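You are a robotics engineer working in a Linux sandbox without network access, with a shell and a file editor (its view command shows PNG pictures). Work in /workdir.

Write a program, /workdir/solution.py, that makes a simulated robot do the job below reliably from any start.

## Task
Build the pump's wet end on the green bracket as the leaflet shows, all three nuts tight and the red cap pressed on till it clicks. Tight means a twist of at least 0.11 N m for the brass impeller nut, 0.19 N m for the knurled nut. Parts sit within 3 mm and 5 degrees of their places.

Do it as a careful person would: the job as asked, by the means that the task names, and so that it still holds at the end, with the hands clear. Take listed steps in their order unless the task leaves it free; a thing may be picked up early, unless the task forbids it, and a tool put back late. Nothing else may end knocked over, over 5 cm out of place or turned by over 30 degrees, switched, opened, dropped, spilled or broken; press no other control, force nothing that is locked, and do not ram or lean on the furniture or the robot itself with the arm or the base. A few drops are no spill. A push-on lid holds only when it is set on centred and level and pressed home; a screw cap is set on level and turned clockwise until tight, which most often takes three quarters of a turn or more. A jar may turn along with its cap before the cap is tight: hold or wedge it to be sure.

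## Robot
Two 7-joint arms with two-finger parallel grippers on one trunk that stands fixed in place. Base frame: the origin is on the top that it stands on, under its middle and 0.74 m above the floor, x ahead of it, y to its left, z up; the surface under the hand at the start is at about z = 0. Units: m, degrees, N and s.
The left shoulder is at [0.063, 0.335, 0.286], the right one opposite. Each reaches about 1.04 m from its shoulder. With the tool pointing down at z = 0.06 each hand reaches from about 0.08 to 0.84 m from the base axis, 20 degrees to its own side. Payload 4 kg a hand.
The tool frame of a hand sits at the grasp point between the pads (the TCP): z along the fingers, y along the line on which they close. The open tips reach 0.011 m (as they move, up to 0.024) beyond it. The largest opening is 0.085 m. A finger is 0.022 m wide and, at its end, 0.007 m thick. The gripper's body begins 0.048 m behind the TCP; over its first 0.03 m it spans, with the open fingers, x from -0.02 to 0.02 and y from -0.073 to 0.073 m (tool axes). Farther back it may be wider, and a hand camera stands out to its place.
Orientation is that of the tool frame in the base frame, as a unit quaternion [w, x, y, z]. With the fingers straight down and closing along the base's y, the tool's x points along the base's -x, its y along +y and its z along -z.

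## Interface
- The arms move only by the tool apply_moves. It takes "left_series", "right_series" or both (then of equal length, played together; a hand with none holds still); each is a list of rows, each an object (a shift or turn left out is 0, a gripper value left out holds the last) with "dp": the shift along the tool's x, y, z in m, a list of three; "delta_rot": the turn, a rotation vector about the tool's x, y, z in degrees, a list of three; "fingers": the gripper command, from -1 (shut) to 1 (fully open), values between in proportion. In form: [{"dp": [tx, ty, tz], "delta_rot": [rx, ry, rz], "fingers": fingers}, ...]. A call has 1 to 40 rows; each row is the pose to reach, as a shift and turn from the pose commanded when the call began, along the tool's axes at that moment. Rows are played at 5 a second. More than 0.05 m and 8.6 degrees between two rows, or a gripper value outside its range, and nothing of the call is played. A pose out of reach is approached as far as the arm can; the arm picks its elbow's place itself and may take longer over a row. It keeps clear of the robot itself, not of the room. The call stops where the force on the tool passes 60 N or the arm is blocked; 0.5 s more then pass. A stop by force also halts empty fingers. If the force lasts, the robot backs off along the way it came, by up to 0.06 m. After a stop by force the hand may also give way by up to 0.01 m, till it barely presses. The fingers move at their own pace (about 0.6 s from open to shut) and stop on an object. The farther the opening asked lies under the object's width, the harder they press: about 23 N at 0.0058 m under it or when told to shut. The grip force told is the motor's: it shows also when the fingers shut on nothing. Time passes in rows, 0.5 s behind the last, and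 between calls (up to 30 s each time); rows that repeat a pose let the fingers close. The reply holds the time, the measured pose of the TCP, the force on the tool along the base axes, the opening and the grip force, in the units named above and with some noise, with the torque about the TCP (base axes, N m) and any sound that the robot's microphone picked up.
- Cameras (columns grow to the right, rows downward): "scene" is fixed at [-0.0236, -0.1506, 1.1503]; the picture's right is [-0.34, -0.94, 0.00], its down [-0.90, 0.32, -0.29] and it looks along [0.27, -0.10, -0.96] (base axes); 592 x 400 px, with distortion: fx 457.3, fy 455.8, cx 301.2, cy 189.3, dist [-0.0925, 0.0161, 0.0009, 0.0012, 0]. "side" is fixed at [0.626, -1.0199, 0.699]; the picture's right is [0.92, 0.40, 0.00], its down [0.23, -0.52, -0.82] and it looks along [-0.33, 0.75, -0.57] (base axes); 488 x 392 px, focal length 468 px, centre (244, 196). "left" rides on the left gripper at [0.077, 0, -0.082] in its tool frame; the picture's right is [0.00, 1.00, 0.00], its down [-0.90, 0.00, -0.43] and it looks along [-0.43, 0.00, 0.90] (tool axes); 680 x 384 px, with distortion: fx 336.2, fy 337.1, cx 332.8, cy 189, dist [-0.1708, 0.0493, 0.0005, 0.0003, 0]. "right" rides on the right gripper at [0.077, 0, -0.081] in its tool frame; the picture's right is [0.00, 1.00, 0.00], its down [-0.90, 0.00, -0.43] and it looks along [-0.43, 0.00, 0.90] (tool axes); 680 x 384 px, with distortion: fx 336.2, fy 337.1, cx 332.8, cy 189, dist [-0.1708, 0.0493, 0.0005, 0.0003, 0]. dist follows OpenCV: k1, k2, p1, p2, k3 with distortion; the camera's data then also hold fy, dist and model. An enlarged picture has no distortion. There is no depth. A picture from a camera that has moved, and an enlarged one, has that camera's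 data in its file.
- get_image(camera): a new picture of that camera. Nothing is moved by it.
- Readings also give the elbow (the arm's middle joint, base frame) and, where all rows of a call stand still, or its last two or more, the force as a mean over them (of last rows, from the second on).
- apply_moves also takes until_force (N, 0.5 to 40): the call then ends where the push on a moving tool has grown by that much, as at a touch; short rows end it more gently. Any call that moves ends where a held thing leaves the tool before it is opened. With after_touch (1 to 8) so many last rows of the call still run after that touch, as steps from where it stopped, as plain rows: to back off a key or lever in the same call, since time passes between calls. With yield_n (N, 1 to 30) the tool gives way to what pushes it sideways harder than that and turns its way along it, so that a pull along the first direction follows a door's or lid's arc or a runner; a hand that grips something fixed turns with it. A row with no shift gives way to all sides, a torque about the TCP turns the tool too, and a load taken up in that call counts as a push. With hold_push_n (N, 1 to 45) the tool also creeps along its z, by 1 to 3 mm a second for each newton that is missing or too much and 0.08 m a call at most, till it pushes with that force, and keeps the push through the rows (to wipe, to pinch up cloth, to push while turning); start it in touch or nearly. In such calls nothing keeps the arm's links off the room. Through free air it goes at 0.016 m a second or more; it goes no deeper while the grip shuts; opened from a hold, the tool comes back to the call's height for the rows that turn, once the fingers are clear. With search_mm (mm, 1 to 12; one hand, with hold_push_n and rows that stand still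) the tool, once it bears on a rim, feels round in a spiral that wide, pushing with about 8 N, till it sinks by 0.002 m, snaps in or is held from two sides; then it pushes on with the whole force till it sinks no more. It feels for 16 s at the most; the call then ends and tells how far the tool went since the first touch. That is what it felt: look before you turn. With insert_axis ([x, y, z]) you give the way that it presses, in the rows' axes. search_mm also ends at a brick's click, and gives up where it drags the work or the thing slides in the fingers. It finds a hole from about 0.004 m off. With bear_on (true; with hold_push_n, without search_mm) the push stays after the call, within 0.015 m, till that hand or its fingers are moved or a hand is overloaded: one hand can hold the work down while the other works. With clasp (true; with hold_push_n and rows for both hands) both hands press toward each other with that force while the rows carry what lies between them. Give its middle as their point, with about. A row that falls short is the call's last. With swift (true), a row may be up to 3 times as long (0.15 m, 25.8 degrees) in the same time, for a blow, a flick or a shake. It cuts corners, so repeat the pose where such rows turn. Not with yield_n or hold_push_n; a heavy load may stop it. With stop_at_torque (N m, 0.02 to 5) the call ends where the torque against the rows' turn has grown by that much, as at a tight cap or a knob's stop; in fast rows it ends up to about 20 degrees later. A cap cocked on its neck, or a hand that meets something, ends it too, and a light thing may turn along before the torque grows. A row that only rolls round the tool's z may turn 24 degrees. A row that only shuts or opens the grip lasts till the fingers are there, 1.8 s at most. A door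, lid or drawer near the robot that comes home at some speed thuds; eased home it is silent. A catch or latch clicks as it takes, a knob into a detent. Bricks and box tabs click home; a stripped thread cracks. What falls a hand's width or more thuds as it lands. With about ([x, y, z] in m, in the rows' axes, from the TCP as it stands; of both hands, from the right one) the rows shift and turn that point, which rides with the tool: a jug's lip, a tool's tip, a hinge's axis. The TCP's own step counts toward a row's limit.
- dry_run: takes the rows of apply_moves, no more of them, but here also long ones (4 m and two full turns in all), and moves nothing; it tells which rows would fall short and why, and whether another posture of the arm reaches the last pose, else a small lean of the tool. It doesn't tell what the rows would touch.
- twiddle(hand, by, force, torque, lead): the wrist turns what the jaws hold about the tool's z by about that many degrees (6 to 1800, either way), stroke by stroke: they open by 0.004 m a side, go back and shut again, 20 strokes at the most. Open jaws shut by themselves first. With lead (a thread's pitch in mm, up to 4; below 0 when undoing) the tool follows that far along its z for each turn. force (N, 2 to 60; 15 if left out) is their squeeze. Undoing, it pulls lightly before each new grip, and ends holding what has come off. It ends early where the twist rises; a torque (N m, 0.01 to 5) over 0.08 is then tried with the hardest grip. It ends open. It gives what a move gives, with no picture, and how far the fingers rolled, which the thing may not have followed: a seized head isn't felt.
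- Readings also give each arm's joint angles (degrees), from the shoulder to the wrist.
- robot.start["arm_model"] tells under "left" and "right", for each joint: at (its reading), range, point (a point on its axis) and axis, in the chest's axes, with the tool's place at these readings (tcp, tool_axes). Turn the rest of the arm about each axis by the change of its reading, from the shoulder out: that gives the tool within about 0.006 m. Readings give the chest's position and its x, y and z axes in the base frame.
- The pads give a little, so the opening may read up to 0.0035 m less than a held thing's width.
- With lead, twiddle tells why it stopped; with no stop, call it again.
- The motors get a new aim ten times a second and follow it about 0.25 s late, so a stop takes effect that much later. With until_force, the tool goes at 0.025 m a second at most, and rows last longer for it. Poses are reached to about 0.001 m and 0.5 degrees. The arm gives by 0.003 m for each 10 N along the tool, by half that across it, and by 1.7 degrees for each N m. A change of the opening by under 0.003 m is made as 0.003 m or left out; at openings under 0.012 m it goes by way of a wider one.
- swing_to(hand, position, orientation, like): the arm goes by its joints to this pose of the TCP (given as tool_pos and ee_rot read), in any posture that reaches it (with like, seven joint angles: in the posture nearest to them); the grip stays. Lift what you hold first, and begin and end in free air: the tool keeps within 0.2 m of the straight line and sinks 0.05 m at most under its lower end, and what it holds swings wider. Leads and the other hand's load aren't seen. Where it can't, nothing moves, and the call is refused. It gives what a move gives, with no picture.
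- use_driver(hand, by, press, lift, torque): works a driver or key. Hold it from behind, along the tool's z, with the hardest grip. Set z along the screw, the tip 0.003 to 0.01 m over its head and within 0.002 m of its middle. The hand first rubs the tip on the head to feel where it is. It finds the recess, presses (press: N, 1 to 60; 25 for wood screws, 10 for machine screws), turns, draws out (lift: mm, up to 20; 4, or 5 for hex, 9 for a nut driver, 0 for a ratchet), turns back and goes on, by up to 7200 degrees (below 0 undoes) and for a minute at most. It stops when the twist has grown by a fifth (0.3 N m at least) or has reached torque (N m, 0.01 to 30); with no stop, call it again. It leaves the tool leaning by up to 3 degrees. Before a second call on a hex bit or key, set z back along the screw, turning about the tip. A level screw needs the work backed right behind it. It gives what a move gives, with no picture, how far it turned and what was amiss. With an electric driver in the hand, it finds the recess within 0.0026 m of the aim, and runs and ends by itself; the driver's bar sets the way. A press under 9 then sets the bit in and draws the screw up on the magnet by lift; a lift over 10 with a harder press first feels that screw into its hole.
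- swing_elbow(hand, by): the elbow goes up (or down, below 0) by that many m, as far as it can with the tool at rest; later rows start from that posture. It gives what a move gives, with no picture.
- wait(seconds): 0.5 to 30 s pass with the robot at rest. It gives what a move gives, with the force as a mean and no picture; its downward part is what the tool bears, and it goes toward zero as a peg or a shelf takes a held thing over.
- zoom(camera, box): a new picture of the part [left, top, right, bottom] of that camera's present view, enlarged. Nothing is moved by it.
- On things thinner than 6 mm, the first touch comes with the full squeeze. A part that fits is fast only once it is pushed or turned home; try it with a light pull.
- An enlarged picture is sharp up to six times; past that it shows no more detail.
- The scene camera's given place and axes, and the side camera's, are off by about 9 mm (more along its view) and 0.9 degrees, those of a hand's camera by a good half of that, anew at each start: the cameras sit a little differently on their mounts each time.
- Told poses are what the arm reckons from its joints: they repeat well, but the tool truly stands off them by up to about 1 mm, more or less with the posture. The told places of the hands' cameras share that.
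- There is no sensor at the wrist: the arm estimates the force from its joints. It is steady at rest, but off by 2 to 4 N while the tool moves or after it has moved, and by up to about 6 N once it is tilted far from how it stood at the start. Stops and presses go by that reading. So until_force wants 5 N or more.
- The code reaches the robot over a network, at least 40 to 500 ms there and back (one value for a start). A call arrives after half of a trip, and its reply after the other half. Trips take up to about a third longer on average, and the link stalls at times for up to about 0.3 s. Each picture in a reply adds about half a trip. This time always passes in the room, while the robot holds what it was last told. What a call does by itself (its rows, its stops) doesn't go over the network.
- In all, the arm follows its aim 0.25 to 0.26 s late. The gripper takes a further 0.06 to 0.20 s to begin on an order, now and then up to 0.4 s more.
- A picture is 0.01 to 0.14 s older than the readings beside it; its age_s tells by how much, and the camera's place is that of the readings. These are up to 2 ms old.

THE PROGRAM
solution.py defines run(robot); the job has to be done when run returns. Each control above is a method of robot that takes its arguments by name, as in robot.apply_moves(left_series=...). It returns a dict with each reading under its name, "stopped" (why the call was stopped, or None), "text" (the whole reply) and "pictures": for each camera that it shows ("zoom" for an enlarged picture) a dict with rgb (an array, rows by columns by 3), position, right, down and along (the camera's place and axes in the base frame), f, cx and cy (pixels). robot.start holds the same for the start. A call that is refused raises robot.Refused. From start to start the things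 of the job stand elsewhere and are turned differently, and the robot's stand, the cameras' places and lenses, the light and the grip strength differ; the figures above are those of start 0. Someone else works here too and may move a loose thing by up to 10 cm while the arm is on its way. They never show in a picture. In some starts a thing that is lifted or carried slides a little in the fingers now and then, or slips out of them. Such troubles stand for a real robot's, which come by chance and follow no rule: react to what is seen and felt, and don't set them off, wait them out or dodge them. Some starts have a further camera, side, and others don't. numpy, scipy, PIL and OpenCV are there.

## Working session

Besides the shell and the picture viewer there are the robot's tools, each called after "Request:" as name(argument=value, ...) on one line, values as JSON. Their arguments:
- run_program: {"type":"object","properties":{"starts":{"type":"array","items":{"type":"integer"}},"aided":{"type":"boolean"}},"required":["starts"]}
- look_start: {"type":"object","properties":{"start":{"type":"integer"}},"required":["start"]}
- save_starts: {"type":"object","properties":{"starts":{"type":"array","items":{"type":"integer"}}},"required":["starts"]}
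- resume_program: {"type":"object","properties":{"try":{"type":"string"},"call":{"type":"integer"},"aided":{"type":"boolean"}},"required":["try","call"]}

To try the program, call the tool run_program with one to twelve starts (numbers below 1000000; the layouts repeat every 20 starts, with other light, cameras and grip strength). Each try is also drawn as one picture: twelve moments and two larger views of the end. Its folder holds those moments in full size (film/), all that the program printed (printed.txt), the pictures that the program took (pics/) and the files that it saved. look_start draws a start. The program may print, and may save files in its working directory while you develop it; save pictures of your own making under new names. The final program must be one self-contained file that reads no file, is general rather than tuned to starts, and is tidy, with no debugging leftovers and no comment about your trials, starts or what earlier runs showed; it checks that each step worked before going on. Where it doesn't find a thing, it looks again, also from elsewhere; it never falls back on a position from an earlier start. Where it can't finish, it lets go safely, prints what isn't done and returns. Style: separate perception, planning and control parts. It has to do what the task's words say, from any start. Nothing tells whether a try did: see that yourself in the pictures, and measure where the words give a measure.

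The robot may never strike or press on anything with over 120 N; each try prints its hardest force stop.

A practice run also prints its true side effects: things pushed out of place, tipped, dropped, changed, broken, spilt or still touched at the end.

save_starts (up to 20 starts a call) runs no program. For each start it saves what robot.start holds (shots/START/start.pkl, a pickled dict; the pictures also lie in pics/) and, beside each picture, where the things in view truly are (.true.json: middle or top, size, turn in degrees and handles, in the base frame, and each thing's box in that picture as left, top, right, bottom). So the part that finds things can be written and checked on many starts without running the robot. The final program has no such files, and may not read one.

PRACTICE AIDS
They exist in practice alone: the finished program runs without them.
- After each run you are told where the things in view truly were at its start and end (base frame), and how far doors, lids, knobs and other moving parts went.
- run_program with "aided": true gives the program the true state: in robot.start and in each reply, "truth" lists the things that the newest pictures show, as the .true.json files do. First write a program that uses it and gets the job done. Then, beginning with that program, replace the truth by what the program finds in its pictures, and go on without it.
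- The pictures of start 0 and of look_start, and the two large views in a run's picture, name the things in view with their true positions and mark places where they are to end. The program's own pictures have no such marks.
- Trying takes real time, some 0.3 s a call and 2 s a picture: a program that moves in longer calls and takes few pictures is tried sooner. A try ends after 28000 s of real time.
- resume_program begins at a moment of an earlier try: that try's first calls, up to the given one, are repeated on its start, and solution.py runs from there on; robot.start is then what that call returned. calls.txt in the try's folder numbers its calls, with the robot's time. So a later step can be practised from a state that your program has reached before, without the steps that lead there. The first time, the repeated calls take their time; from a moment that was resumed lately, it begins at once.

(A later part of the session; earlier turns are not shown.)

```bash
cd /workdir && cat src/h_*.py
```

```text
# ======================================================================================
# Control: fetching the parts
# ======================================================================================

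class Picker:
    """Takes parts from the bench."""

    def __init__(self, crew, scout):
        self.crew, self.scout, self.room = crew, scout, crew.room

    def fetch(self, kind):
        """Returns a hand that holds a part of this kind as it is to be fitted; till then, it is set down and taken anew."""
        if self.scout.missing(kind) > 0:
            self.search(kind)
        things = self.likely(kind) or [thing for thing in self.room.loose if thing.kind.part is kind]
        for _ in range(4):
            if self.pick_up(things).suits:
                return self.crew.active
            things = [self.set_down(self.crew.active)]
        raise Trouble("it cannot be taken as it has to be fitted")

    def likely(self, kind):
        """The parts of a kind that are worth a try."""
        return self.room.known(kind) or [thing for thing in self.room.loose if thing.kind.part is kind and not thing.doubted]

    def search(self, kind):
        """Looks for a part round the working hand and the bracket, and failing that, takes stock of the whole bench anew."""
        self.room.upset.add(kind)
        self.scout.survey([kind], self.crew.active.pose.p, 0.3, 3)
        self.scout.search_round_bracket(kind)
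        if not self.likely(kind):
            self.crew.go_home(self.crew.active)
            for thing in self.room.loose:
                thing.score = 0.0
            self.scout.survey(PARTS, self.room.bracket.p, 0.34, 14)

    def forget(self, things):
        self.room.loose = [other for other in self.room.loose if all(length(other.pose.p - thing.pose.p) > 0.012 for thing in things)]

    def approach(self, things):
        """Brings a hand over one of the things, for the best grasp that the robot can make; the working hand is preferred."""
        costs = {grasp: grasp.cost for thing in things for grasp in plan_grasps(self.crew.arms, self.room, thing)}
        for _ in range(min(len(costs), 50)):
            grasp = min(costs, key=lambda grasp: costs[grasp] + 12 * (self.crew.hands[grasp.side] is not self.crew.active))
            costs = {other: cost + other.likeness(grasp) for other, cost in costs.items() if other is not grasp}
            hand = self.crew.hands[grasp.side]
            self.scout.calibrate(hand)
            self.crew.engage(hand)
            hand.opening = grasp.opening
            if self.crew.try_to_go(hand, grasp.hover, [grasp.pose]):
                return hand, grasp
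        self.forget(things)
        self.room.misses += [Grasp(thing, "", 0, 0) for thing in things] * 2
        raise Trouble("none is to be seen within reach")

    def spot(self, hand, grasp):
        """Looks what stands under the hovering hand. Returns the grasp, set right by what is seen."""
        thing = grasp.thing
        seen = recognise(hand.look_at(thing, 10 * MM), [thing], 8 * MM, self.room.possible())
        self.forget([thing])
        if seen:
            self.scout.enter(seen)
        if not (seen and seen.rests_like(thing)):
            raise Trouble("it is no longer as it was")
        return grasp.adjusted(seen)

    def spot_closely(self, hand, grasp):
        """Looks once more at an upright part that the fingers have come near to."""
        thing = grasp.thing
        if thing.kind in PARTS:
            seen = fit_standing([hand.look_at(thing)], thing.kind, thing.pose)
            if seen.score < 0.55 * min(thing.score, 0.7):
                self.forget([thing])
                raise Trouble("it is no longer as it was")
            thing.pose = seen.pose
        return grasp.adjusted(thing)

    def pick_up(self, things):
        hand, grasp = self.approach(things)
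        try:
            grasp = self.take(hand, self.spot(hand, grasp))
        except Trouble:
            self.room.misses.append(grasp)
            raise
        self.room.misses = [miss for miss in self.room.misses if miss not in self.room.misses_at(grasp.thing)]
        on_the_work = grasp.thing.pose.p[2] > 2 * PLATE_TOP
        hand.move(grasp.pose.shifted(UP * max(HOVER, on_the_work * (SHAFT_TOP + 0.015 - grasp.thing.pose.p[2]))))
        return grasp

    def take(self, hand, grasp):
        """Goes down from over a part and shuts the fingers on it."""
        thing, kind = grasp.thing, grasp.thing.kind
        self.scout.scan(hand, [hand.look()])
        if self.room.clearance(grasp.pose.out(hand.body), thing) < -MM:
            raise Trouble("something stands in the way")
        hand.settle(grasp.pose.shifted(UP * (kind.height - kind.grip_level + 0.006)), within=0.7 * MM)
        grasp = self.spot_closely(hand, grasp)
        if not hand.lower(grasp.pose, 8, grasp.pose.p[2] + MM):
            raise Trouble("the fingers met something")
        hand.move(hand.aim, rest=1)
        self.spot_closely(hand, grasp)
        hand.set_opening(0)
        self.forget([thing])
        if abs(hand.width - kind.grip_width) > 4 * MM:
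            hand.set_opening(grasp.opening)
            raise Trouble("the fingers missed it")
        hand.held, hand.grip = Thing(kind.part, hand.pose.inverse() @ thing.pose @ kind.attitude), hand.width
        hand.held.pose.p[1] = 0
        return grasp

    def set_down(self, hand):
        """Leaves the held part in a free place, upright if the hand can lean that far."""
        leans = [lean for _, lean in plan_righting(hand.held.pose)]
        if leans[0] > 25:
            self.crew.go_home(hand, 25)
        plan = partial(plan_set_downs, self.crew.arms, hand.side, self.room, hand.held, hand.body)
        goals = (goal for lean in leans for goal in islice(plan(lean), 25))
        goal = next((goal for goal in goals if self.crew.try_to_go(hand, goal.shifted(UP * 0.02), [goal])), None)
        if goal is None:
            raise Trouble("there is no free place to set it down")
        hand.lower(goal.shifted(-UP * 2 * MM), 6, goal.p[2] + 2 * MM, step=0.005)
        thing = at_rest(hand.held.kind, hand.load)
        hand.let_go()
        self.room.loose.append(thing)
        hand.move(hand.aim.shifted(UP * HOVER))
        return thing


# ======================================================================================
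# Control: fitting the parts
# ======================================================================================

OVER_THE_WORK = 0.18        # the height of a hand that looks at the work
SIDES_OF_VIEW = (0, -35, 35, -70)  # turns of that hand; bright steel looks different from each side
LOWEST_TURNING_TIPS = 0.128  # lower than this, fingers that turn a knurled nut would meet the cover's inlet


class Fitter:
    """Puts parts on the bracket and makes them fast."""

    def __init__(self, crew, scout):
        self.crew, self.scout, self.room = crew, scout, crew.room
        self.offers = dict.fromkeys(STEPS, 0)  # how often each step's part has been held over its seat

    def check_load(self, hand):
        """Looks how the part lies in the fingers."""
        seen = fit_held(hand.look_at(Thing(hand.held.kind, hand.load), 8 * MM), hand.held)
        if seen.score < (0.25 if seen.kind.faint else 0.35):
            raise Trouble("it does not lie in the fingers as it should")
        hand.held = seen
        if hand.load.tilt > (4 if seen.kind in NUTS else 9):
            raise Trouble("it lies askew in the fingers")

    def line_up(self, hand, step):
        """Holds the part just over its shaft or stud. Returns its seat, as measured from there, and the tool's yaw."""
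        seat = hand.bracket @ step.seat
        yaw = plan_fitting_yaw(hand.arm, hand.held, seat, hand.bracket)
        if step.kind in NUTS:
            yaw += SIDES_OF_VIEW[self.offers[step] % len(SIDES_OF_VIEW)]
        self.crew.travel(hand, tool_over(hand.held, seat.at_height(step.entry + 0.015), yaw), rest=4)
        self.offers[step] += 1
        self.check_load(hand)
        view = hand.look(hand.bracket.out(box_points((-0.07, -0.05, 0), (0.07, 0.05, SHAFT_TOP))))
        view.cover(hand.load.out(step.kind.hull))
        seat = refit_bracket(view, self.scout.bracket_shape(hand.bracket), hand.bracket) @ step.seat
        hand.settle(tool_over(hand.held, seat.at_height(step.entry + 0.004), yaw))
        return seat, yaw

    def put_on(self, hand, step):
        """Lowers the held part onto its shaft or stud and leaves it there."""
        for _ in range(3):
            seat, yaw = self.line_up(hand, step)
            way = self.start_nut if step.pitch else self.nest if step.kind in CASINGS else self.slide_on
            if way(hand, step, seat, yaw):
                return
            hand.move(hand.aim.shifted(UP * (step.entry + 0.015 - hand.load.p[2])))
        raise Trouble("it does not go down")

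    def slide_on(self, hand, step, seat, yaw):
        """Lowers the part as far as the shaft lets the hand go, and lets it go there. Returns whether it went down."""
        goal = tool_over(hand.held, seat.shifted(-UP * 1.5 * MM), yaw)
        goal = goal.at_height(max(goal.p[2], SHAFT_TOP - PALM_BEHIND_TCP + 1.5 * MM))
        deep_enough = tool_over(hand.held, seat.at_height(step.entry - MM), yaw).p[2] if step.kind is CAP else goal.p[2] + 3.5 * MM
        if not hand.lower(goal, 10, deep_enough):
            hand.feel_about()
            if not hand.lower(hand.pose.at_height(goal.p[2]), 10, deep_enough):
                return False
        hand.let_go()
        return True

    def nest(self, hand, step, seat, yaw):
        """Sets a casing over its spigot and lets it go there. Returns whether it went down."""
        seated = tool_over(hand.held, seat, yaw)
        over = seated.shifted(UP * 6 * MM)
        if not hand.lower(over, 10, over.p[2] + MM):
            return False
        hand.settle(over)
        deep_enough = seated.p[2] + 1.3 * MM
        if not hand.lower(seated.shifted(-UP * 2 * MM), 8, deep_enough, step=0.004):
            hand.feel_about()
            if hand.pose.p[2] > deep_enough:
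                return False
        hand.let_go()
        return True

    def start_nut(self, hand, step, seat, yaw):
        """Presses the nut on its thread and gives it half a turn. Returns whether it went onto the thread."""
        deep_enough = tool_over(hand.held, seat.at_height(step.entry - step.lead_in), yaw).p[2]
        if not hand.lower(tool_over(hand.held, seat, yaw), 7, deep_enough, step=0.004):
            hand.feel_about()
            if hand.pose.p[2] > deep_enough + step.lead_in / 2:
                return False
        axis = Pose(hand.aim.out(hand.held.pose.p))
        hand.follow([axis.nudged([0, 0, 0, 0, 0, -by]) @ axis.inverse() @ hand.aim for by in range(8, 161, 8)], hold_push_n=5)
        if hand.pose.p[2] > deep_enough:
            return False
        hand.let_go()
        return True

    def rise(self, hand):
        hand.move(hand.aim.at_height(max(OVER_THE_WORK, hand.aim.p[2] + 0.02)), rest=4)

    def go_over(self, hand, step, turned=0):
        """Brings the empty hand to where it looks down on a seat."""
        seat = hand.bracket @ step.seat
        nothing = Thing(step.kind, Pose.tool([0, 0, 0], 0).inverse())
        yaw = plan_fitting_yaw(hand.arm, nothing, seat, hand.bracket) + turned
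        hand.opening = min(WIDEST, step.kind.grip_width + 12 * MM)
        self.crew.travel(hand, Pose.tool(seat.at_height(max(OVER_THE_WORK, seat.p[2] + 0.06)).p, yaw), rest=4)

    def look_for(self, hand, step):
        """The part on or over its seat, looked for from several sides; or None."""
        self.rise(hand)
        for turned in SIDES_OF_VIEW:
            self.go_over(hand, step, turned)
            seen = self.examine(hand, step)
            if seen:
                return seen
        return None

    def find(self, hand, step):
        return self.examine(hand, step) or self.look_for(hand, step)

    def examine(self, hand, step):
        """The part as it is seen on or over its seat, or None."""
        seat = hand.bracket @ step.seat
        others = [thing for thing in self.room.built if length(thing.pose.p - seat.p) > MM or thing.kind is not step.kind]
        view = hand.look_at(Thing(step.kind, seat), 0.012)
        seen = fit_seated(view, step.kind, seat, others)
        return seen if is_borne_out(view, seen, 0.16) else None

    def reach_for_nut(self, hand, step):
        """Sets the open fingers round a nut that is on its thread. Returns how far it stands over its seat."""
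        hand.move(hand.aim, rest=2)
        nut = self.find(hand, step)
        if nut is None:
            raise Trouble("it is not on its thread")
        seat = hand.bracket @ step.seat
        gap = nut.pose.p[2] - seat.p[2]
        yaw = hand.pose.yaw + (wrap(nut.pose.yaw - hand.pose.yaw, 60) if step.kind.flats else 0)
        goal = Grasp(Thing(step.kind, seat.at_height(nut.pose.p[2])), hand.side, yaw, 0).pose
        if step.kind is KNURLED_NUT:
            lowest = LOWEST_TURNING_TIPS + tip_reach(step.kind.grip_width) + np.clip(gap, 0, 2.5 * MM)
            goal = goal.at_height(max(goal.p[2], lowest))
        if hand.pose.p[2] > goal.p[2] + 4 * MM:
            hand.move(goal.at_height(hand.aim.p[2]))
            if not hand.lower(goal, 8, goal.p[2] + 2 * MM):
                raise Trouble("the fingers met something")
        hand.settle(goal, within=0.6 * MM)
        return gap

    def run_down(self, hand, step):
        """Turns a nut of the cover down till it nearly bears; any farther, and alone, it would tip the cover."""
        for _ in range(6):
            by = 360 * (self.reach_for_nut(hand, step) - 0.6 * MM) / (step.pitch * MM)
            if by < 90 or hand.twiddle(min(by, 900), step.pitch, 1.15 * step.torque) or by <= 900:
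                return
        raise Trouble("it does not run down")

    def tighten(self, hand, step):
        """Turns a nut till it twice withstands more twist than it has to."""
        for _ in range(7):
            by = 360 * self.reach_for_nut(hand, step) / (step.pitch * MM)
            if hand.twiddle(np.clip(by + 360, 360, 900), step.pitch, 1.15 * step.torque):
                if any(hand.twiddle(60, step.pitch, factor * step.torque) for factor in (1.7, 1.15)):
                    return
        raise Trouble("it does not get tight")

    def clamp_cover(self):
        """Tightens the cover's nuts. If one gets tight too high up, the other has tipped the cover and is eased off."""
        hand = self.crew.active
        for step, other in (COVER_NUTS[::-1], COVER_NUTS):
            self.go_over(hand, step)
            self.tighten(hand, step)
            self.rise(hand)
            nut = self.find(hand, step)
            if nut and nut.pose.p[2] > step.seat.p[2] + 2 * MM:
                self.go_over(hand, other)
                self.reach_for_nut(hand, other)
                hand.twiddle(-400, -other.pitch, 5 * other.torque)
                raise Trouble("the cover is not level")

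    def press_home(self, hand, step):
        """Presses the cap down with the nearly shut fingers, till it clicks."""
        seat = hand.bracket @ step.seat
        over = Pose.tool(seat.at_height(step.entry + CAP.height + 0.006 + tip_reach(0)).p, hand.pose.yaw)
        hand.move(over)
        hand.set_opening(0.016)
        for _ in range(3):
            hand.feel(over.shifted(-UP * 0.036), 38, step=0.002)
            hand.follow(straight(hand.aim, over))
            if hand.link.has_heard("snap", "click"):
                hand.set_opening(WIDEST)
                return
        raise Trouble("it does not click")


# ======================================================================================
# Control: the job
# ======================================================================================

ATTEMPTS = 20


def is_seated(seen, step):
    return bool(seen) and seen.pose.p[2] < step.seat.p[2] + 2.8 * MM


class Job:
    """Goes through the steps of the leaflet."""

    def __init__(self, robot):
        self.crew = Crew(robot)
        self.scout, self.room = Scout(self.crew), self.crew.room
        self.picker, self.fitter = Picker(self.crew, self.scout), Fitter(self.crew, self.scout)

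    def persist(self, name, action):
        """Tries an action till it works, getting clear after each failure."""
        for _ in range(ATTEMPTS):
            try:
                return action()
            except Trouble as trouble:
                print(f"Trouble with the {name}: {trouble}.")
                self.get_clear()
        raise Trouble(f"the {name} could not be managed")

    def get_clear(self):
        """Lifts the working hand away from what it was at, and sets down what it holds."""
        hand = self.crew.active
        if hand:
            with suppress(Trouble):
                if not hand.held and hand.opening < 0.02:
                    hand.set_opening(0.03)
                way = straight(hand.aim, hand.aim.at_height(max(hand.aim.p[2] + 0.02, 0.2)), 0.025)
                hand.follow([hand.aim, *takewhile(lambda pose: box_gaps(pose.out(hand.body), *STAND_PLATE).min() > 0, way)])
                if hand.aim.p[2] > 0.19 and abs(hand.angles[6]) > 170:
                    hand.unwind()
                if hand.held:
                    self.picker.set_down(hand)

    def prepare(self):
        self.scout.map_bench()
        self.persist("survey", lambda: self.scout.survey(PARTS, self.room.bracket.p, HOME_HEIGHT, 8))

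    def do(self, step):
        self.persist(step.kind.name, partial(self.fit, step))
        if step is COVER_NUTS[-1]:
            self.persist("knurled nuts", self.fitter.clamp_cover)

    def fit(self, step):
        """Gets a part onto its seat, unless an earlier attempt has left it there, and makes it fast."""
        fitter = self.fitter
        if not (fitter.offers[step] and self.scout.missing(step.kind) > 0 and self.is_in_place(step)):
            hand = self.picker.fetch(step.kind)
            self.crew.link.sounds = ""
            fitter.put_on(hand, step)
        hand = self.crew.active
        if step.kind is CAP:
            fitter.press_home(hand, step)
        elif step.kind is BRASS_NUT:
            fitter.tighten(hand, step)
        elif step.kind is KNURLED_NUT:
            fitter.run_down(hand, step)
        fitter.rise(hand)
        if step.kind is not KNURLED_NUT and not is_seated(fitter.find(hand, step), step):
            raise Trouble("it is not to be seen on its seat")
        self.room.built.append(Thing(step.kind, hand.bracket @ step.seat))

    def is_in_place(self, step):
        """Whether the part is found on its seat or ready to be driven there. One that has stuck counts as loose again."""
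        seen = self.fitter.look_for(self.crew.active, step)
        if seen and not (step.pitch or step.kind is CAP or is_seated(seen, step)):
            self.room.loose.append(replace(seen, pose=Pose.upright(seen.pose.p, seen.pose.yaw)))
            return False
        return bool(seen)

    def stand_clear(self):
        self.get_clear()
        if self.crew.active:
            with suppress(Trouble):
                self.crew.go_home(self.crew.active)


def run(robot):
    job, left = Job(robot), list(STEPS)
    try:
        job.prepare()
        while left:
            job.do(left[0])
            left.pop(0)
    except Trouble as trouble:
        print(f"Stopping: {trouble}.")
    job.stand_clear()
    print("Not done: " + ", ".join(step.kind.name for step in left) + "." if left else "The wet end is built.")
```

```bash
cd /workdir && cat src/c_*.py src/d_*.py
```

```text
# ======================================================================================
# Perception: pictures, and fitting shapes to their edges
# ======================================================================================

class Lens:
    """Maps points in a camera's frame to pixels."""

    def __init__(self, picture):
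        self.focal = np.array([picture["f"], picture.get("fy", picture["f"])], float)
        self.centre = np.array([picture["cx"], picture["cy"]], float) - 0.5
        self.bend = np.array(picture.get("dist", np.zeros(5)), float)
        self.size = np.array(picture["rgb"].shape[1::-1])

    def pixels(self, points):
        depth = np.maximum(points[..., 2], 1e-3)
        x, y = np.clip(points[..., 0] / depth, -3, 3), np.clip(points[..., 1] / depth, -3, 3)
        if self.bend.any():
            k1, k2, p1, p2, k3 = self.bend
            r2 = np.minimum(x * x + y * y, 2.5)
            gain = 1 + r2 * (k1 + r2 * (k2 + r2 * k3))
            x, y = (x * gain + 2 * p1 * x * y + p2 * (r2 + 2 * x * x), y * gain + p1 * (r2 + 2 * y * y) + 2 * p2 * x * y)
        return np.stack([x, y], -1) * self.focal + self.centre

    def holds(self, pixels, border=2):
        return ((pixels >= border) & (pixels <= self.size - 1 - border)).all(-1)


def told_camera(picture):
    return Pose(picture["position"], nearest_rotation(np.c_[picture["right"], picture["down"], picture["along"]]))


def sample(image, pixels):
    """The image's values at any array of pixel positions."""
    flat = pixels.reshape(-1, 2).astype(np.float32)
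    count, width = len(flat), 1024
    flat = np.vstack([flat, np.zeros((width - count % width, 2), np.float32)]).reshape(-1, width, 2)
    values = cv2.remap(image, flat, None, cv2.INTER_LINEAR, borderMode=cv2.BORDER_REPLICATE)
    return values.reshape(-1, *image.shape[2:])[:count].reshape(*pixels.shape[:-1], *image.shape[2:])


def edge_field(tone, floor):
    """Per pixel, the direction of its edge as a doubled angle, of length 1 where the contrast is well over floor."""
    gx, gy = (cv2.Sobel(tone, cv2.CV_32F, *order, ksize=3, scale=1 / 8) for order in ((1, 0), (0, 1)))
    xx, xy, yy = (gx * gx).sum(-1), (gx * gy).sum(-1), (gy * gy).sum(-1)
    return np.dstack([xx - yy, 2 * xy]) / (xx + yy + floor ** 2)[..., None]


class View:
    """A picture with the pose of its camera, the pose of the tool that carried it, and what hides the scene."""

    def __init__(self, picture, camera, tool=None):
        self.rgb, self.lens, self.camera, self.tool = picture["rgb"], Lens(picture), camera, tool
        self.clear = np.ones(self.rgb.shape[:2], np.uint8)
        self._tones, self._fields = {}, {}

    def pixels(self, points):
        return self.lens.pixels(self.camera.into(points))

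    def scale(self, point):
        """Pixels to the metre at that point."""
        return self.lens.focal[0] / max(self.camera.into(point)[2], 1e-3)

    def cover(self, points):
        """Marks the picture as blocked inside the outline of these points."""
        ahead = points[self.camera.into(points)[:, 2] > 0.01]
        if len(ahead) >= 3:
            outline = cv2.convexHull(np.clip(self.pixels(ahead), -20000, 20000).astype(np.int32))
            cv2.fillConvexPoly(self.clear, outline, 0)

    def shows(self, pixels):
        return self.lens.holds(pixels) & (sample(self.clear, pixels) > 0)

    def colours(self, points):
        """The colours of those of the points that are in sight."""
        pixels = self.pixels(points)
        return sample(self.rgb, pixels)[self.shows(pixels)].astype(float)

    def tone(self, blur=1.0):
        """The smoothed picture, its shadows lifted so that edges count alike in light and dark."""
        if blur not in self._tones:
            self._tones[blur] = cv2.GaussianBlur(16 * np.sqrt(self.rgb.astype(np.float32) + 4), (0, 0), blur)
        return self._tones[blur]

    def field(self, blur=1.0):
        if blur not in self._fields:
            self._fields[blur] = edge_field(self.tone(blur), 3.5 / blur)
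        return self._fields[blur]

    def edges(self, shape, pose):
        """The shape's edge points that are in sight: in its own frame, as pixels, and their normals in the picture."""
        points, tangents = shape.edges_seen_from(pose.into(self.camera.p))
        pixels = self.pixels(pose.out(points))
        along = self.pixels(pose.out(points + tangents * 0.1 * MM)) - pixels
        along /= np.linalg.norm(along, axis=1, keepdims=True) + 1e-12
        seen = self.shows(pixels)
        return points[seen], pixels[seen], (along[:, ::-1] * [-1, 1])[seen]

    def agreement(self, pixels, normals, blur=1.0):
        """From 0 to 1: how clearly an edge with each normal runs through each pixel."""
        doubled = np.stack([normals[:, 0] ** 2 - normals[:, 1] ** 2, 2 * normals[:, 0] * normals[:, 1]], -1)
        return np.clip((sample(self.field(blur), pixels) * doubled).sum(-1), 0, 1) ** 3

    def nearest_edges(self, pixels, normals, reach):
        """How far along each normal the likeliest edge lies (pixels), and a weight for it."""
        steps = np.arange(-np.ceil(reach) - 1.5, np.ceil(reach) + 1.6, 0.5)
        track = pixels[:, None] + normals[:, None] * steps[:, None]
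        sideways = (normals[:, ::-1] * [-1, 1])[:, None]
        profile = sum(sample(self.tone(), track + sideways * k) for k in (-1.5, 0, 1.5)) / 3
        slope, steps = np.linalg.norm(profile[:, 2:] - profile[:, :-2], axis=-1), steps[1:-1]
        peak = (slope[:, 1:-1] >= slope[:, :-2]) & (slope[:, 1:-1] > slope[:, 2:])
        worth = peak * slope[:, 1:-1] / (slope[:, 1:-1] + 8) * np.exp(-(steps[1:-1] / reach) ** 2)
        rows, best = np.arange(len(pixels)), worth.argmax(1) + 1
        before, top, after = (slope[rows, best + k] for k in (-1, 0, 1))
        offset = steps[best] + 0.25 * np.clip((before - after) / np.minimum(before - 2 * top + after, -1e-6), -1, 1)
        return offset, (worth.max(1) > 0) * self.agreement(pixels + normals * offset[:, None], normals)


def match_score(views, shape, pose):
    """From 0 to 1: the share of the shape's edges in sight that the pictures bear out."""
    scores = []
    for view in views:
        _, pixels, normals = view.edges(shape, pose)
        slack = max(0.6, 0.2 * MM * view.scale(pose.p))
        scores.append(np.max([view.agreement(pixels + normals * k * slack, normals) for k in (-1, 0, 1)], axis=0))
    scores = np.concatenate(scores)
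    return float(scores.sum() / max(len(scores), 0.3 * len(shape.points) * len(views)))


def best_among(views, shape, poses, shifts, grain):
    """The pose that fits best among the given ones, each tried with all the shifts (parent frame)."""
    best, best_score = None, -1.0
    for pose in poses:
        scores = np.zeros(len(shifts))
        for view in views:
            points, _, normals = view.edges(shape, pose)
            if len(points):
                blur = max(1.0, round(0.6 * grain * view.scale(pose.p)))
                pixels = view.pixels(pose.out(points) + shifts[:, None])
                scores += (view.agreement(pixels, normals, blur) * view.shows(pixels)).mean(1)
        if scores.max() > best_score:
            best, best_score = pose.shifted(shifts[scores.argmax()]), scores.max()
    return best


def best_of(views, shape, pose, shifts, turns=(0.0,), grain=0.5 * MM):
    """The pose that fits best among the given shifts and turns about the shape's own axis."""
    return best_among(views, shape, [pose.nudged([0, 0, 0, 0, 0, angle]) for angle in turns], shifts, grain)


def shift_grid(span, step, axes=np.eye(3)[:2]):
    """Shifts of up to span along the two axes."""
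    ticks = np.arange(-round(span / step), round(span / step) + 1) * step
    return np.stack(np.meshgrid(ticks, ticks), -1).reshape(-1, 2) @ axes


def refine(views, shape, pose, slack, reaches=(1.2, 0.6, 0.4)):
    """Draws the shape onto the nearest edges, looking as far as each reach (mm) in turn.

    slack says how far each of the pose's three shifts (mm) and turns (degrees) may be off; 0 holds one fixed.
    """
    slack = np.array(slack, float)
    free, step = np.flatnonzero(slack), np.zeros(6)
    for reach in reaches:
        pairs = []
        for view in views:
            points, pixels, normals = view.edges(shape, pose.nudged(step))
            if len(points):
                scale = view.scale(pose.p) * MM
                offset, weight = view.nearest_edges(pixels, normals, max(1.5, reach * scale))
                spread = max(0.5, scale * max(0.12, reach / 4))
                pairs.append((view, points, pixels + normals * offset[:, None], normals / spread, weight))
        if not pairs:
            break

        def misses(step):
            moved = pose.nudged(step)
            return np.concatenate([((v.pixels(moved.out(p)) - goal) * n).sum(1) for v, p, goal, n, _ in pairs])

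        weights, miss = np.concatenate([pair[-1] for pair in pairs]), misses(step)
        slopes = np.stack([(misses(step + 0.01 * np.eye(6)[i]) - miss) / 0.01 for i in free], 1)
        change = np.zeros(len(free))
        for _ in range(8):
            trust = 0.25 * weights / (1 + (miss + slopes @ change) ** 2)
            normal = slopes.T @ (slopes * trust[:, None]) + np.diag(slack[free] ** -2)
            change = -np.linalg.solve(normal, slopes.T @ (trust * miss) + step[free] / slack[free] ** 2)
        step[free] += change
    return pose.nudged(step)


def zoom_box(pixels, size, most=6.0):
    """The part of a picture, shaped like the whole, that holds these pixels and is enlarged so many times at most."""
    low, high = pixels.min(0), pixels.max(0)
    half = size / 2 * np.clip(((high - low) / size).max(), 1 / most, 1)
    middle = np.clip((low + high) / 2, half, size - half)
    return [int(round(value)) for value in (*(middle - half), *(middle + half))]


def tile_boxes(size, share=0.58):
    """Four overlapping parts that make up a picture."""
    (w, h), (x, y) = np.round(size * share), size - np.round(size * share)
    return [[int(left), int(top), int(left + w), int(top + h)] for top in (0, y) for left in (0, x)]


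# ======================================================================================
# Perception: finding the bracket, the parts and the furniture
# ======================================================================================

@dataclass(eq=False)
class Thing:
    kind: Kind
    pose: Pose
    score: float = 1.0
    doubted: bool = False  # whether tries to take it have come to nothing

    @property
    def is_sure(self):
        return self.score >= 0.42 and not self.doubted

    @property
    def is_propped(self):
        """Whether it leans on something."""
        return self.pose.tilt > 7

    @property
    def footing(self):
        """The pose that it would have if it did not lean."""
        if not self.is_propped:
            return self.pose
        ground = max(0.0, self.pose.out(self.kind.hull)[:, 2].min())
        return Pose.upright(self.pose.out(UP * self.kind.height / 2), self.pose.yaw).at_height(ground)

    def rests_like(self, other):
        turned = self.kind.lies and abs(wrap(self.pose.yaw - other.pose.yaw)) > 25
        return self.kind is other.kind and not turned and (self.pose.inverse() @ other.pose).tilt < 7


def has_colour(colours, name):
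    """Which of the RGB values pass for the named colour, whatever the light."""
    r, g, b = np.moveaxis(np.asarray(colours, float) + 2, -1, 0)
    high, low = np.maximum(np.maximum(r, g), b), np.minimum(np.minimum(r, g), b)
    return {"green": lambda: (g > 1.13 * r) & (g > 0.95 * b) & (b > r),
            "red": lambda: (r > 1.35 * g) & (r > 1.35 * b) & (g < 1.3 * b),
            "brass": lambda: (r > 1.35 * b) & (g > 1.2 * b) & (r > 0.98 * g),
            "plain": lambda: high < 1.6 * low}[name]()


def colour_share(view, kind, pose):
    colours = view.colours(pose.out(ring_points(*kind.face)))
    return float(has_colour(colours, kind.colour).mean()) if len(colours) >= 6 else 0.0


class TopView:
    """A picture laid out on a level plane, in which level circles are round and can be searched for."""
    HEIGHT = 16 * MM

    def __init__(self, view, spread=1.15):
        self.view, self.eye = view, view.camera.p
        far = spread * self.eye[2]
        ground = np.r_[self.eye[:2], self.HEIGHT] + shift_grid(far, far / 40)
        ground = ground[view.lens.holds(view.pixels(ground))]
        self.empty = len(ground) < 4
        if self.empty:
            return
        self.step = max(0.7 * MM, 0.9 / view.scale(ground.mean(0)))
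        self.origin = ground[:, :2].min(0) - far / 40
        xs, ys = (np.arange(a, b, self.step) for a, b in zip(self.origin, ground[:, :2].max(0) + far / 40))
        pixels = view.pixels(np.stack(np.meshgrid(xs, ys, [self.HEIGHT]), -1)[:, :, 0])
        shown = cv2.erode(view.shows(pixels).astype(np.uint8), np.ones((3, 3), np.uint8))
        self.field = edge_field(sample(view.tone(0.8), pixels), 3.5) * shown[..., None]

    def ring_scores(self, radius, height):
        """For each cell, how well a circle over it, at that height, is borne out."""
        grow = (self.eye[2] - self.HEIGHT) / (self.eye[2] - height)
        cells = radius * grow / self.step
        y, x = np.mgrid[-int(cells) - 2:int(cells) + 3, -int(cells) - 2:int(cells) + 3]
        band, angle = np.clip(1.2 - np.abs(np.hypot(x, y) - cells), 0, 1), 2 * np.arctan2(y, x)
        scores = sum(cv2.filter2D(self.field[..., i], -1, band * wave / band.sum(), borderType=cv2.BORDER_CONSTANT)
                     for i, wave in enumerate((np.cos(angle), np.sin(angle))))
        shift = (self.eye[:2] - self.origin) / self.step * (1 - grow)
        return cv2.warpAffine(scores, np.c_[np.eye(2) * grow, shift], scores.shape[::-1],
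                              flags=cv2.INTER_LINEAR | cv2.WARP_INVERSE_MAP)

    def peaks(self, kind, scores, least, apart):
        """Parts at the cells that score best within so many cells round them, best first."""
        rows, columns = np.nonzero((scores > least) & (scores >= cv2.dilate(scores, np.ones((int(apart) * 2 + 1,) * 2, np.uint8))))
        things = [Thing(kind, Pose([*(self.origin + self.step * np.array([c, r])), 0]), float(scores[r, c]))
                  for r, c in zip(rows, columns)]
        return sorted(things, key=lambda thing: -thing.score)

    def candidates(self, kind, least, most=5):
        """Where a part of this kind may stand, going by its circles and its colour."""
        if self.empty:
            return []
        scores = np.mean([self.ring_scores(*ring) for ring in kind.rings], axis=0)
        things = self.peaks(kind, scores, least, kind.rings[0][0] / self.step)[:40]
        return [thing for thing in things if colour_share(self.view, kind, thing.pose) > 0.5][:most]

    def lumps(self, kind, most=8):
        """Where a part of this kind may lie in any way, going by edges of all directions that crowd together."""
        if self.empty:
            return []
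        size = min(kind.radius, 0.03) / self.step
        field = self.field * np.linalg.norm(self.field, axis=-1, keepdims=True)
        crowd, drift = (cv2.GaussianBlur(image, (0, 0), 0.8 * size) for image in (np.linalg.norm(field, axis=-1), field))
        return self.peaks(kind, (crowd - 0.8 * np.linalg.norm(drift, axis=-1)) * size / 15, 0.15, size)[:most]


def fit_standing(views, kind, near, span=3 * MM):
    """The part, standing within span of a pose, as the pictures show it. If it lies on its side, it points about as the pose does."""
    grain, pose = max(0.4 * MM, span / 12, 0.7 / views[0].scale(near.p)), near
    if kind.lies:
        pose = best_of(views, kind.shape, pose, shift_grid(span, 1.5 * grain), np.arange(-45, 45, 7.5), 1.5 * grain)
        pose = best_of(views, kind.shape, pose, shift_grid(5 * MM, grain / 2), np.arange(-4, 5, 2), grain / 2)
    else:
        pose = best_of(views, kind.shape, pose, shift_grid(span, grain), grain=grain)
        if kind.period:
            turns = np.arange(0, kind.period, min(4.0, kind.period / 6))
            pose = best_of(views, kind.shape, pose, shift_grid(3 * grain, grain), turns, grain)
    pose = refine(views, kind.shape, pose, [2, 2, 0.7, 0, 0, 4 if kind.period else 0])
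    return Thing(kind, pose, match_score(views, kind.shape, pose))


def fit_propped(view, kind, near, span):
    """The part within span of a pose on the ground, leaning any way on something that it has fallen against."""
    grain, rim, toward_eye = max(1.5 * MM, span / 8), min(kind.radius, 30 * MM), view.camera.p - near.p
    tilts = [turn(hinge) for hinge in shift_grid(40, 8) if 7 < length(hinge) < 42]
    poses = [Pose(near.p + UP * rim * length(R[:2, 2]) - R[:, 2] * [1, 1, 0] * kind.height / 2, R)
             for R in tilts if R[:, 2] @ toward_eye > 0.45 * length(toward_eye)]
    pose = best_among([view], kind.shape, poses or [near], shift_grid(span, grain), 1.5 * grain)
    pose = refine([view], kind.shape, pose, [3, 3, 3, 8, 8, 0], (3, 2, 1.2))
    if kind.period:
        pose = best_of([view], kind.shape, pose, shift_grid(MM, MM), np.arange(0, kind.period, 4.0), MM)
    pose = refine([view], kind.shape, pose, [2, 2, 3, 4, 4, 4 if kind.period else 0])
    return Thing(kind, pose, match_score([view], kind.shape, pose))


LOOK_ALIKES = ((CERAMIC, SPRING, KNURLED_NUT), (CHAMBER, DIFFUSER))


def has_dark_foot(view, kind, pose):
    """Whether a seal in this pose is darker round its foot than round its top or, seen end on, darker than the bench."""
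    eye = pose.into(view.camera.p)
    if length(eye[:2]) > 0.36 * abs(eye[2]):
        flank = np.array([direction(heading(eye) + by) * kind.radius + UP * z for by in range(-60, 61, 6) for z in metres(1, 2, 3)])
        foot, other, rank = flank, flank + UP * (kind.height - 4 * MM), 85
    else:
        foot, other, rank = ring_points(9.5 * MM, 0), ring_points(1.5 * kind.radius, kind.height), 50
    foot, other = (view.colours(pose.out(points)) for points in (foot, other))
    return bool(foot.size and other.size and np.percentile(foot, rank) < 0.75 * np.percentile(other, rank))


def shows_mark(view, thing):
    """Whether the view shows the part's mark; None if it has none in sight."""
    kind = thing.kind
    if kind is not kind.part and kind.part.dark_foot:
        return has_dark_foot(view, kind.part, thing.pose @ kind.attitude)
    if kind.mark and len(view.edges(kind.mark, thing.pose)[0]) > 0.6 * len(kind.mark.points):
        return match_score([view], kind.mark, thing.pose) > (0.12 if kind.lies else 0.25)
    return None


def is_in_plain_sight(view, thing):
    """Whether most of the edges that face the camera are in sight, enclose its colour and show as more than a straight line."""
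    facing, _ = thing.kind.shape.edges_seen_from(thing.pose.into(view.camera.p))
    points, pixels, normals = view.edges(thing.kind.shape, thing.pose)
    if len(points) <= 0.65 * len(facing):
        return False
    inside = view.colours(thing.pose.out(0.85 * points + 0.15 * points.mean(0)))
    across, along = np.linalg.eigvalsh(normals.T * view.agreement(pixels, normals) @ normals)
    return has_colour(inside, thing.kind.colour).sum() > len(inside) / 2 and across > 0.018 * along


def is_borne_out(view, thing, least_if_faint=0.28):
    """Whether the view shows the part's edges, and its mark if that is in sight."""
    return (thing.is_sure or thing.kind.faint and thing.score > least_if_faint) and shows_mark(view, thing) is not False


def recognise(view, guesses, span, possible):
    """Which of the possible kinds stands where the guesses say, be it one that they name or one that looks like it; or None."""
    places = {guess.kind.part: guess.footing for guess in guesses[::-1]}
    for guess, family in product(guesses, LOOK_ALIKES):
        if guess.kind.part in family:
            places = {**dict.fromkeys(family, guess.footing), **places}
    kinds = [kind for kind in possible if kind.part in places]
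    fits = [fit_standing([view], kind, places[kind.part].nudged([0, 0, 0, 0, 0, by]), span)
            for kind in kinds for by in (range(0, 360, 90) if kind.lies else (0,))]
    if all(fit.score < 0.7 for fit in fits):
        may_lean = {kind.part for kind in kinds if kind.lies} - set(NUTS)
        leaning = [fit_propped(view, kind, places[kind.part], span) for kind in kinds if kind.part in may_lean and not kind.lies]
        fits += [fit for fit in leaning if fit.is_propped and fit.score > 0.55]

    def merit(fit):
        lies_as_before = fit.kind.lies and fit.rests_like(guesses[0])
        return fit.score + fit.kind.mark_worth * bool(shows_mark(view, fit)) + 0.07 * lies_as_before - 0.15 * fit.is_propped
    return max((fit for fit in fits if is_in_plain_sight(view, fit) and is_borne_out(view, fit)), key=merit, default=None)


def fit_bracket(view, near):
    """The bracket near a place, or None. The brass outlet tells its front from its back."""
    grain = max(1.5 * MM, 1 / view.scale(near.p))
    pose = best_of([view], BRACKET.shape, near, shift_grid(2 * grain, grain), np.arange(0, 180, 2.0), 2 * grain)
    pose = refine([view], BRACKET.shape, pose, [5, 5, 10, 1, 1, 3], (4, 2, 1))
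    pose = Pose.upright(pose.p * [1, 1, 0] + (view.camera.p - pose.p) * [1, 1, 0] * pose.p[2] / -view.camera.p[2], pose.yaw)
    outlet = box_points((-0.008, -0.056, 0.03), (0.008, -0.044, 0.03), 0.004)
    choices = [pose, pose.nudged([0, 0, 0, 0, 0, 180])]
    brass = [has_colour(view.colours(choice.out(outlet)), "brass").sum() / len(outlet) for choice in choices]
    if max(brass) < 0.25 + min(brass):
        return None
    pose = choices[int(np.argmax(brass))]
    fitted = refine([view], BRACKET.shape, pose, [5, 5, 10, 1, 1, 3], (2, 1))
    return Thing(BRACKET, pose, match_score([view], BRACKET.shape, fitted))


def find_bracket(views):
    """The bracket's pose as the best of these views shows it, or None."""
    found = [fit_bracket(view, near.pose) for view in views for near in TopView(view).candidates(BRACKET, 0.2, 3)]
    found = [thing for thing in found if thing and thing.score > 0.35]
    return max(found, key=lambda thing: thing.score).pose if found else None


def fit_bracket_closely(view, shape, near, span):
    """The bracket within span of a pose, free to seem tilted and raised, as it does to a camera that sits askew."""
    ray = near.out(UP * 0.03) - view.camera.p
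    fits = []
    for depth in (0, 0.012, -0.012, 0.024, -0.024):
        pose = near.shifted(ray / length(ray) * depth)
        pose = best_of([view], shape, pose, shift_grid(span, 2 * MM), np.arange(-4, 5, 2), 2.5 * MM)
        pose = refine([view], shape, pose, [4, 4, 8, 1.5, 1.5, 2], (3, 2, 1.2, 0.6, 0.4))
        fits.append(Thing(BRACKET, pose, match_score([view], shape, pose)))
        if fits[-1].score > 0.68:
            break
    return max(fits, key=lambda fit: fit.score)


def refit_bracket(view, shape, known):
    """The bracket's pose that puts the tip of its shaft where this view has it."""
    pose = refine([view], shape, known, [1, 1, 0.5, 0.2, 0.2, 0.3])
    if match_score([view], shape, pose) < 0.35:
        return known
    return Pose.upright(pose.out(UP * SHAFT_TOP) * [1, 1, 0], pose.yaw)


def fit_held(view, thing):
    """A part in the fingers as the view shows it, given the pose in the tool frame from which it may have slid."""
    kind, before = thing.kind, view.tool @ thing.pose
    in_place = best_of([view], kind.shape, before, shift_grid(1.6 * MM, 0.4 * MM))
    slides = shift_grid(6 * MM, 0.5 * MM, view.tool.R.T[::2]) + view.tool.R[:, 2] * 3 * MM
    pads = view.tool.out([0, 0, tip_reach(kind.grip_width) - 4 * MM])
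    fits = []
    for swing in (None, 0, -5, 5, -11, 11):
        swivel = turn(view.tool.R[:, 1] * (swing or 0))
        swung = Pose(pads + swivel @ (before.p - pads), swivel @ before.R)
        pose = in_place if swing is None else best_of([view], kind.shape, swung, slides)
        pose = refine([view], kind.shape, pose, [2, 2, 1, 2, 2, 3 if kind.period else 0])
        fits.append(Thing(kind, view.tool.inverse() @ pose, match_score([view], kind.shape, pose)))
    return max(fits, key=lambda fit: fit.score + 0.08 * (fit is fits[0]))


def fit_seated(view, kind, seat, others):
    """A part at or above its seat as the view shows it; others are the things round it."""
    shape = kind.shape.among([(other.kind.shape, seat.inverse() @ other.pose) for other in others])
    heights = np.arange(-4, max(20, (SHAFT_TOP - seat.p[2]) / MM), 0.5)[:, None] * MM * UP
    turns = np.arange(0, kind.period, kind.period / 12) if kind in NUTS else (0.0,)
    pose = best_of([view], shape, seat, heights, turns, MM)
    pose = refine([view], shape, pose, [0.4, 0.4, 2, 1, 1, 3 if kind.period else 0])
    return Thing(kind, pose, match_score([view], shape, pose))


def fit_leaflet(views, near, span, turns):
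    """The leaflet near a pose, by its outline, which is brighter inside than outside; with a score from 0 to 1."""
    half, slope = np.array([LEAFLET_SIZE[0] / 2, 0, 0]), LEAFLET_RISE / length(LEAFLET_RISE)
    rim, inward = [], []
    for share in np.linspace(0.03, 0.97, 20):
        foot, middle = LEAFLET_FOOT + half * (2 * share - 1), LEAFLET_FOOT + LEAFLET_RISE * share
        rim += [foot, foot + LEAFLET_RISE, middle - half, middle + half]
        inward += [slope, -slope, [1, 0, 0], [-1, 0, 0]]
    rim, inward = np.array(rim), np.array(inward) * 0.005
    step = max(0.003, span / 30)
    shifts, best, best_score = shift_grid(span, step, near.R.T[:2]), near, -1.0
    shifts = shifts[np.abs(shifts @ near.R[:, 1]) <= max(span / 2, 0.03)]
    greys = [view.tone().mean(-1) for view in views]
    for angle in turns:
        pose, total, count = near.nudged([0, 0, 0, 0, 0, angle]), 0.0, 0.0
        for view, grey in zip(views, greys):
            inside, outside = (view.pixels(pose.out(rim + sign * inward) + shifts[:, None]) for sign in (1, -1))
            shown = view.shows(inside) & view.shows(outside)
            total = total + (np.tanh((sample(grey, inside) - sample(grey, outside)) / 30) * shown).sum(1)
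            count = count + shown.sum(1)
        scores = total / np.maximum(count, len(rim) / 2)
        if scores.max() > best_score:
            best, best_score = pose.shifted(shifts[scores.argmax()]), float(scores.max())
    return best, best_score


def free_of_cartons(views, leaflet, sign, known):
    """How far along the wall, to one side of the leaflet, the views show no carton, going on from where that is known."""
    while known < 0.7:
        patch = leaflet.out(box_points((sign * known, -0.03, 0.01), (sign * (known + 0.04), 0.05, 0.02), 0.008))
        sights = [colours for view in views for colours in [view.colours(patch)] if len(colours) == len(patch)]
        if not sights or any(has_colour(colours, "brass").mean() > 0.08 for colours in sights):
            break
        known += 0.01
    return known


def solve_mount(sightings, bracket):
    """How a hand's camera truly sits, and where that hand finds the bracket.

    Each sighting is the camera's told pose and the bracket's pose in the camera's frame.
    """
    marks = box_points((-0.05, -0.04, 0.02), (0.05, 0.04, 0.12))

    def unpack(x):
        return Pose().nudged(x[:6]), bracket.nudged([*x[6:9], 0, 0, x[9]])

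    def misses(x):
        mount, place = unpack(x)
        gaps = [((told @ mount @ seen).out(marks) - place.out(marks)).ravel() / MM for told, seen in sightings]
        return np.concatenate(gaps + [x[:3] / [10, 10, 20], x[3:6] / 1.5, [place.p[2] / (0.5 * MM)]])

    answer = least_squares(misses, np.zeros(10))
    return *unpack(answer.x), float(np.sqrt(np.mean(answer.fun ** 2))) * MM
```

```bash
cd /workdir && ls runs | tail -8 && ls runs/041_start84 | head -20 && cat dev/dbg.py | head -120
```

```text
039_start90
039_start99
040_start90
040_start99
041_start81
041_start84
041_start87
041_start88
calls.txt
film
film.png
log.pkl
pics
printed.txt
solution.py
trace.txt

# ---- dev only ----
import pickle, time, traceback
np.set_printoptions(legacy='1.25', suppress=True, precision=2, linewidth=200)
LOG = []
def overlay(view, shape, pose, im=None, col=(0, 0, 255)):
    if im is None:
        im = view.rgb[:, :, ::-1].copy()
        cs, _ = cv2.findContours(1 - view.clear, cv2.RETR_LIST, cv2.CHAIN_APPROX_SIMPLE); cv2.drawContours(im, cs, -1, (255, 128, 0), 1)
    if shape is not None:
        _, px, n = view.edges(shape, pose)
        for p in px: cv2.circle(im, (int(p[0] * 16), int(p[1] * 16)), 14, col, -1, cv2.LINE_AA, 4)
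    return im
def short(h):
    r = h.link.readings; s = h.side
    return f"t={r['time']} p={h.pose.p*1e3} yaw={h.pose.yaw:.1f} F={r[s+'_force']} Tz={r[s+'_ft_torque'][2]} w={h.width} gf={r[s+'_grip_force']} q={np.round(r[s+'_joint angles']).astype(int).tolist()}"
def extra(reply):
    return {k: v for k, v in reply.items() if not k.startswith(('left_', 'right_', 'chest')) and k not in ('text', 'pictures', 'truth', 'time', 'arm_model') and v is not None}
def pack(tag, view, **more):
    l = view.lens
    LOG.append(dict(tag=tag, rgb=view.rgb, focal=l.focal, centre=l.centre, bend=l.bend, camera=(view.camera.p, view.camera.R),
                    tool=(view.tool.p, view.tool.R) if view.tool else None, clear=np.packbits(view.clear), **more))
def save():
    pickle.dump(LOG, open('log.pkl', 'wb'))
```

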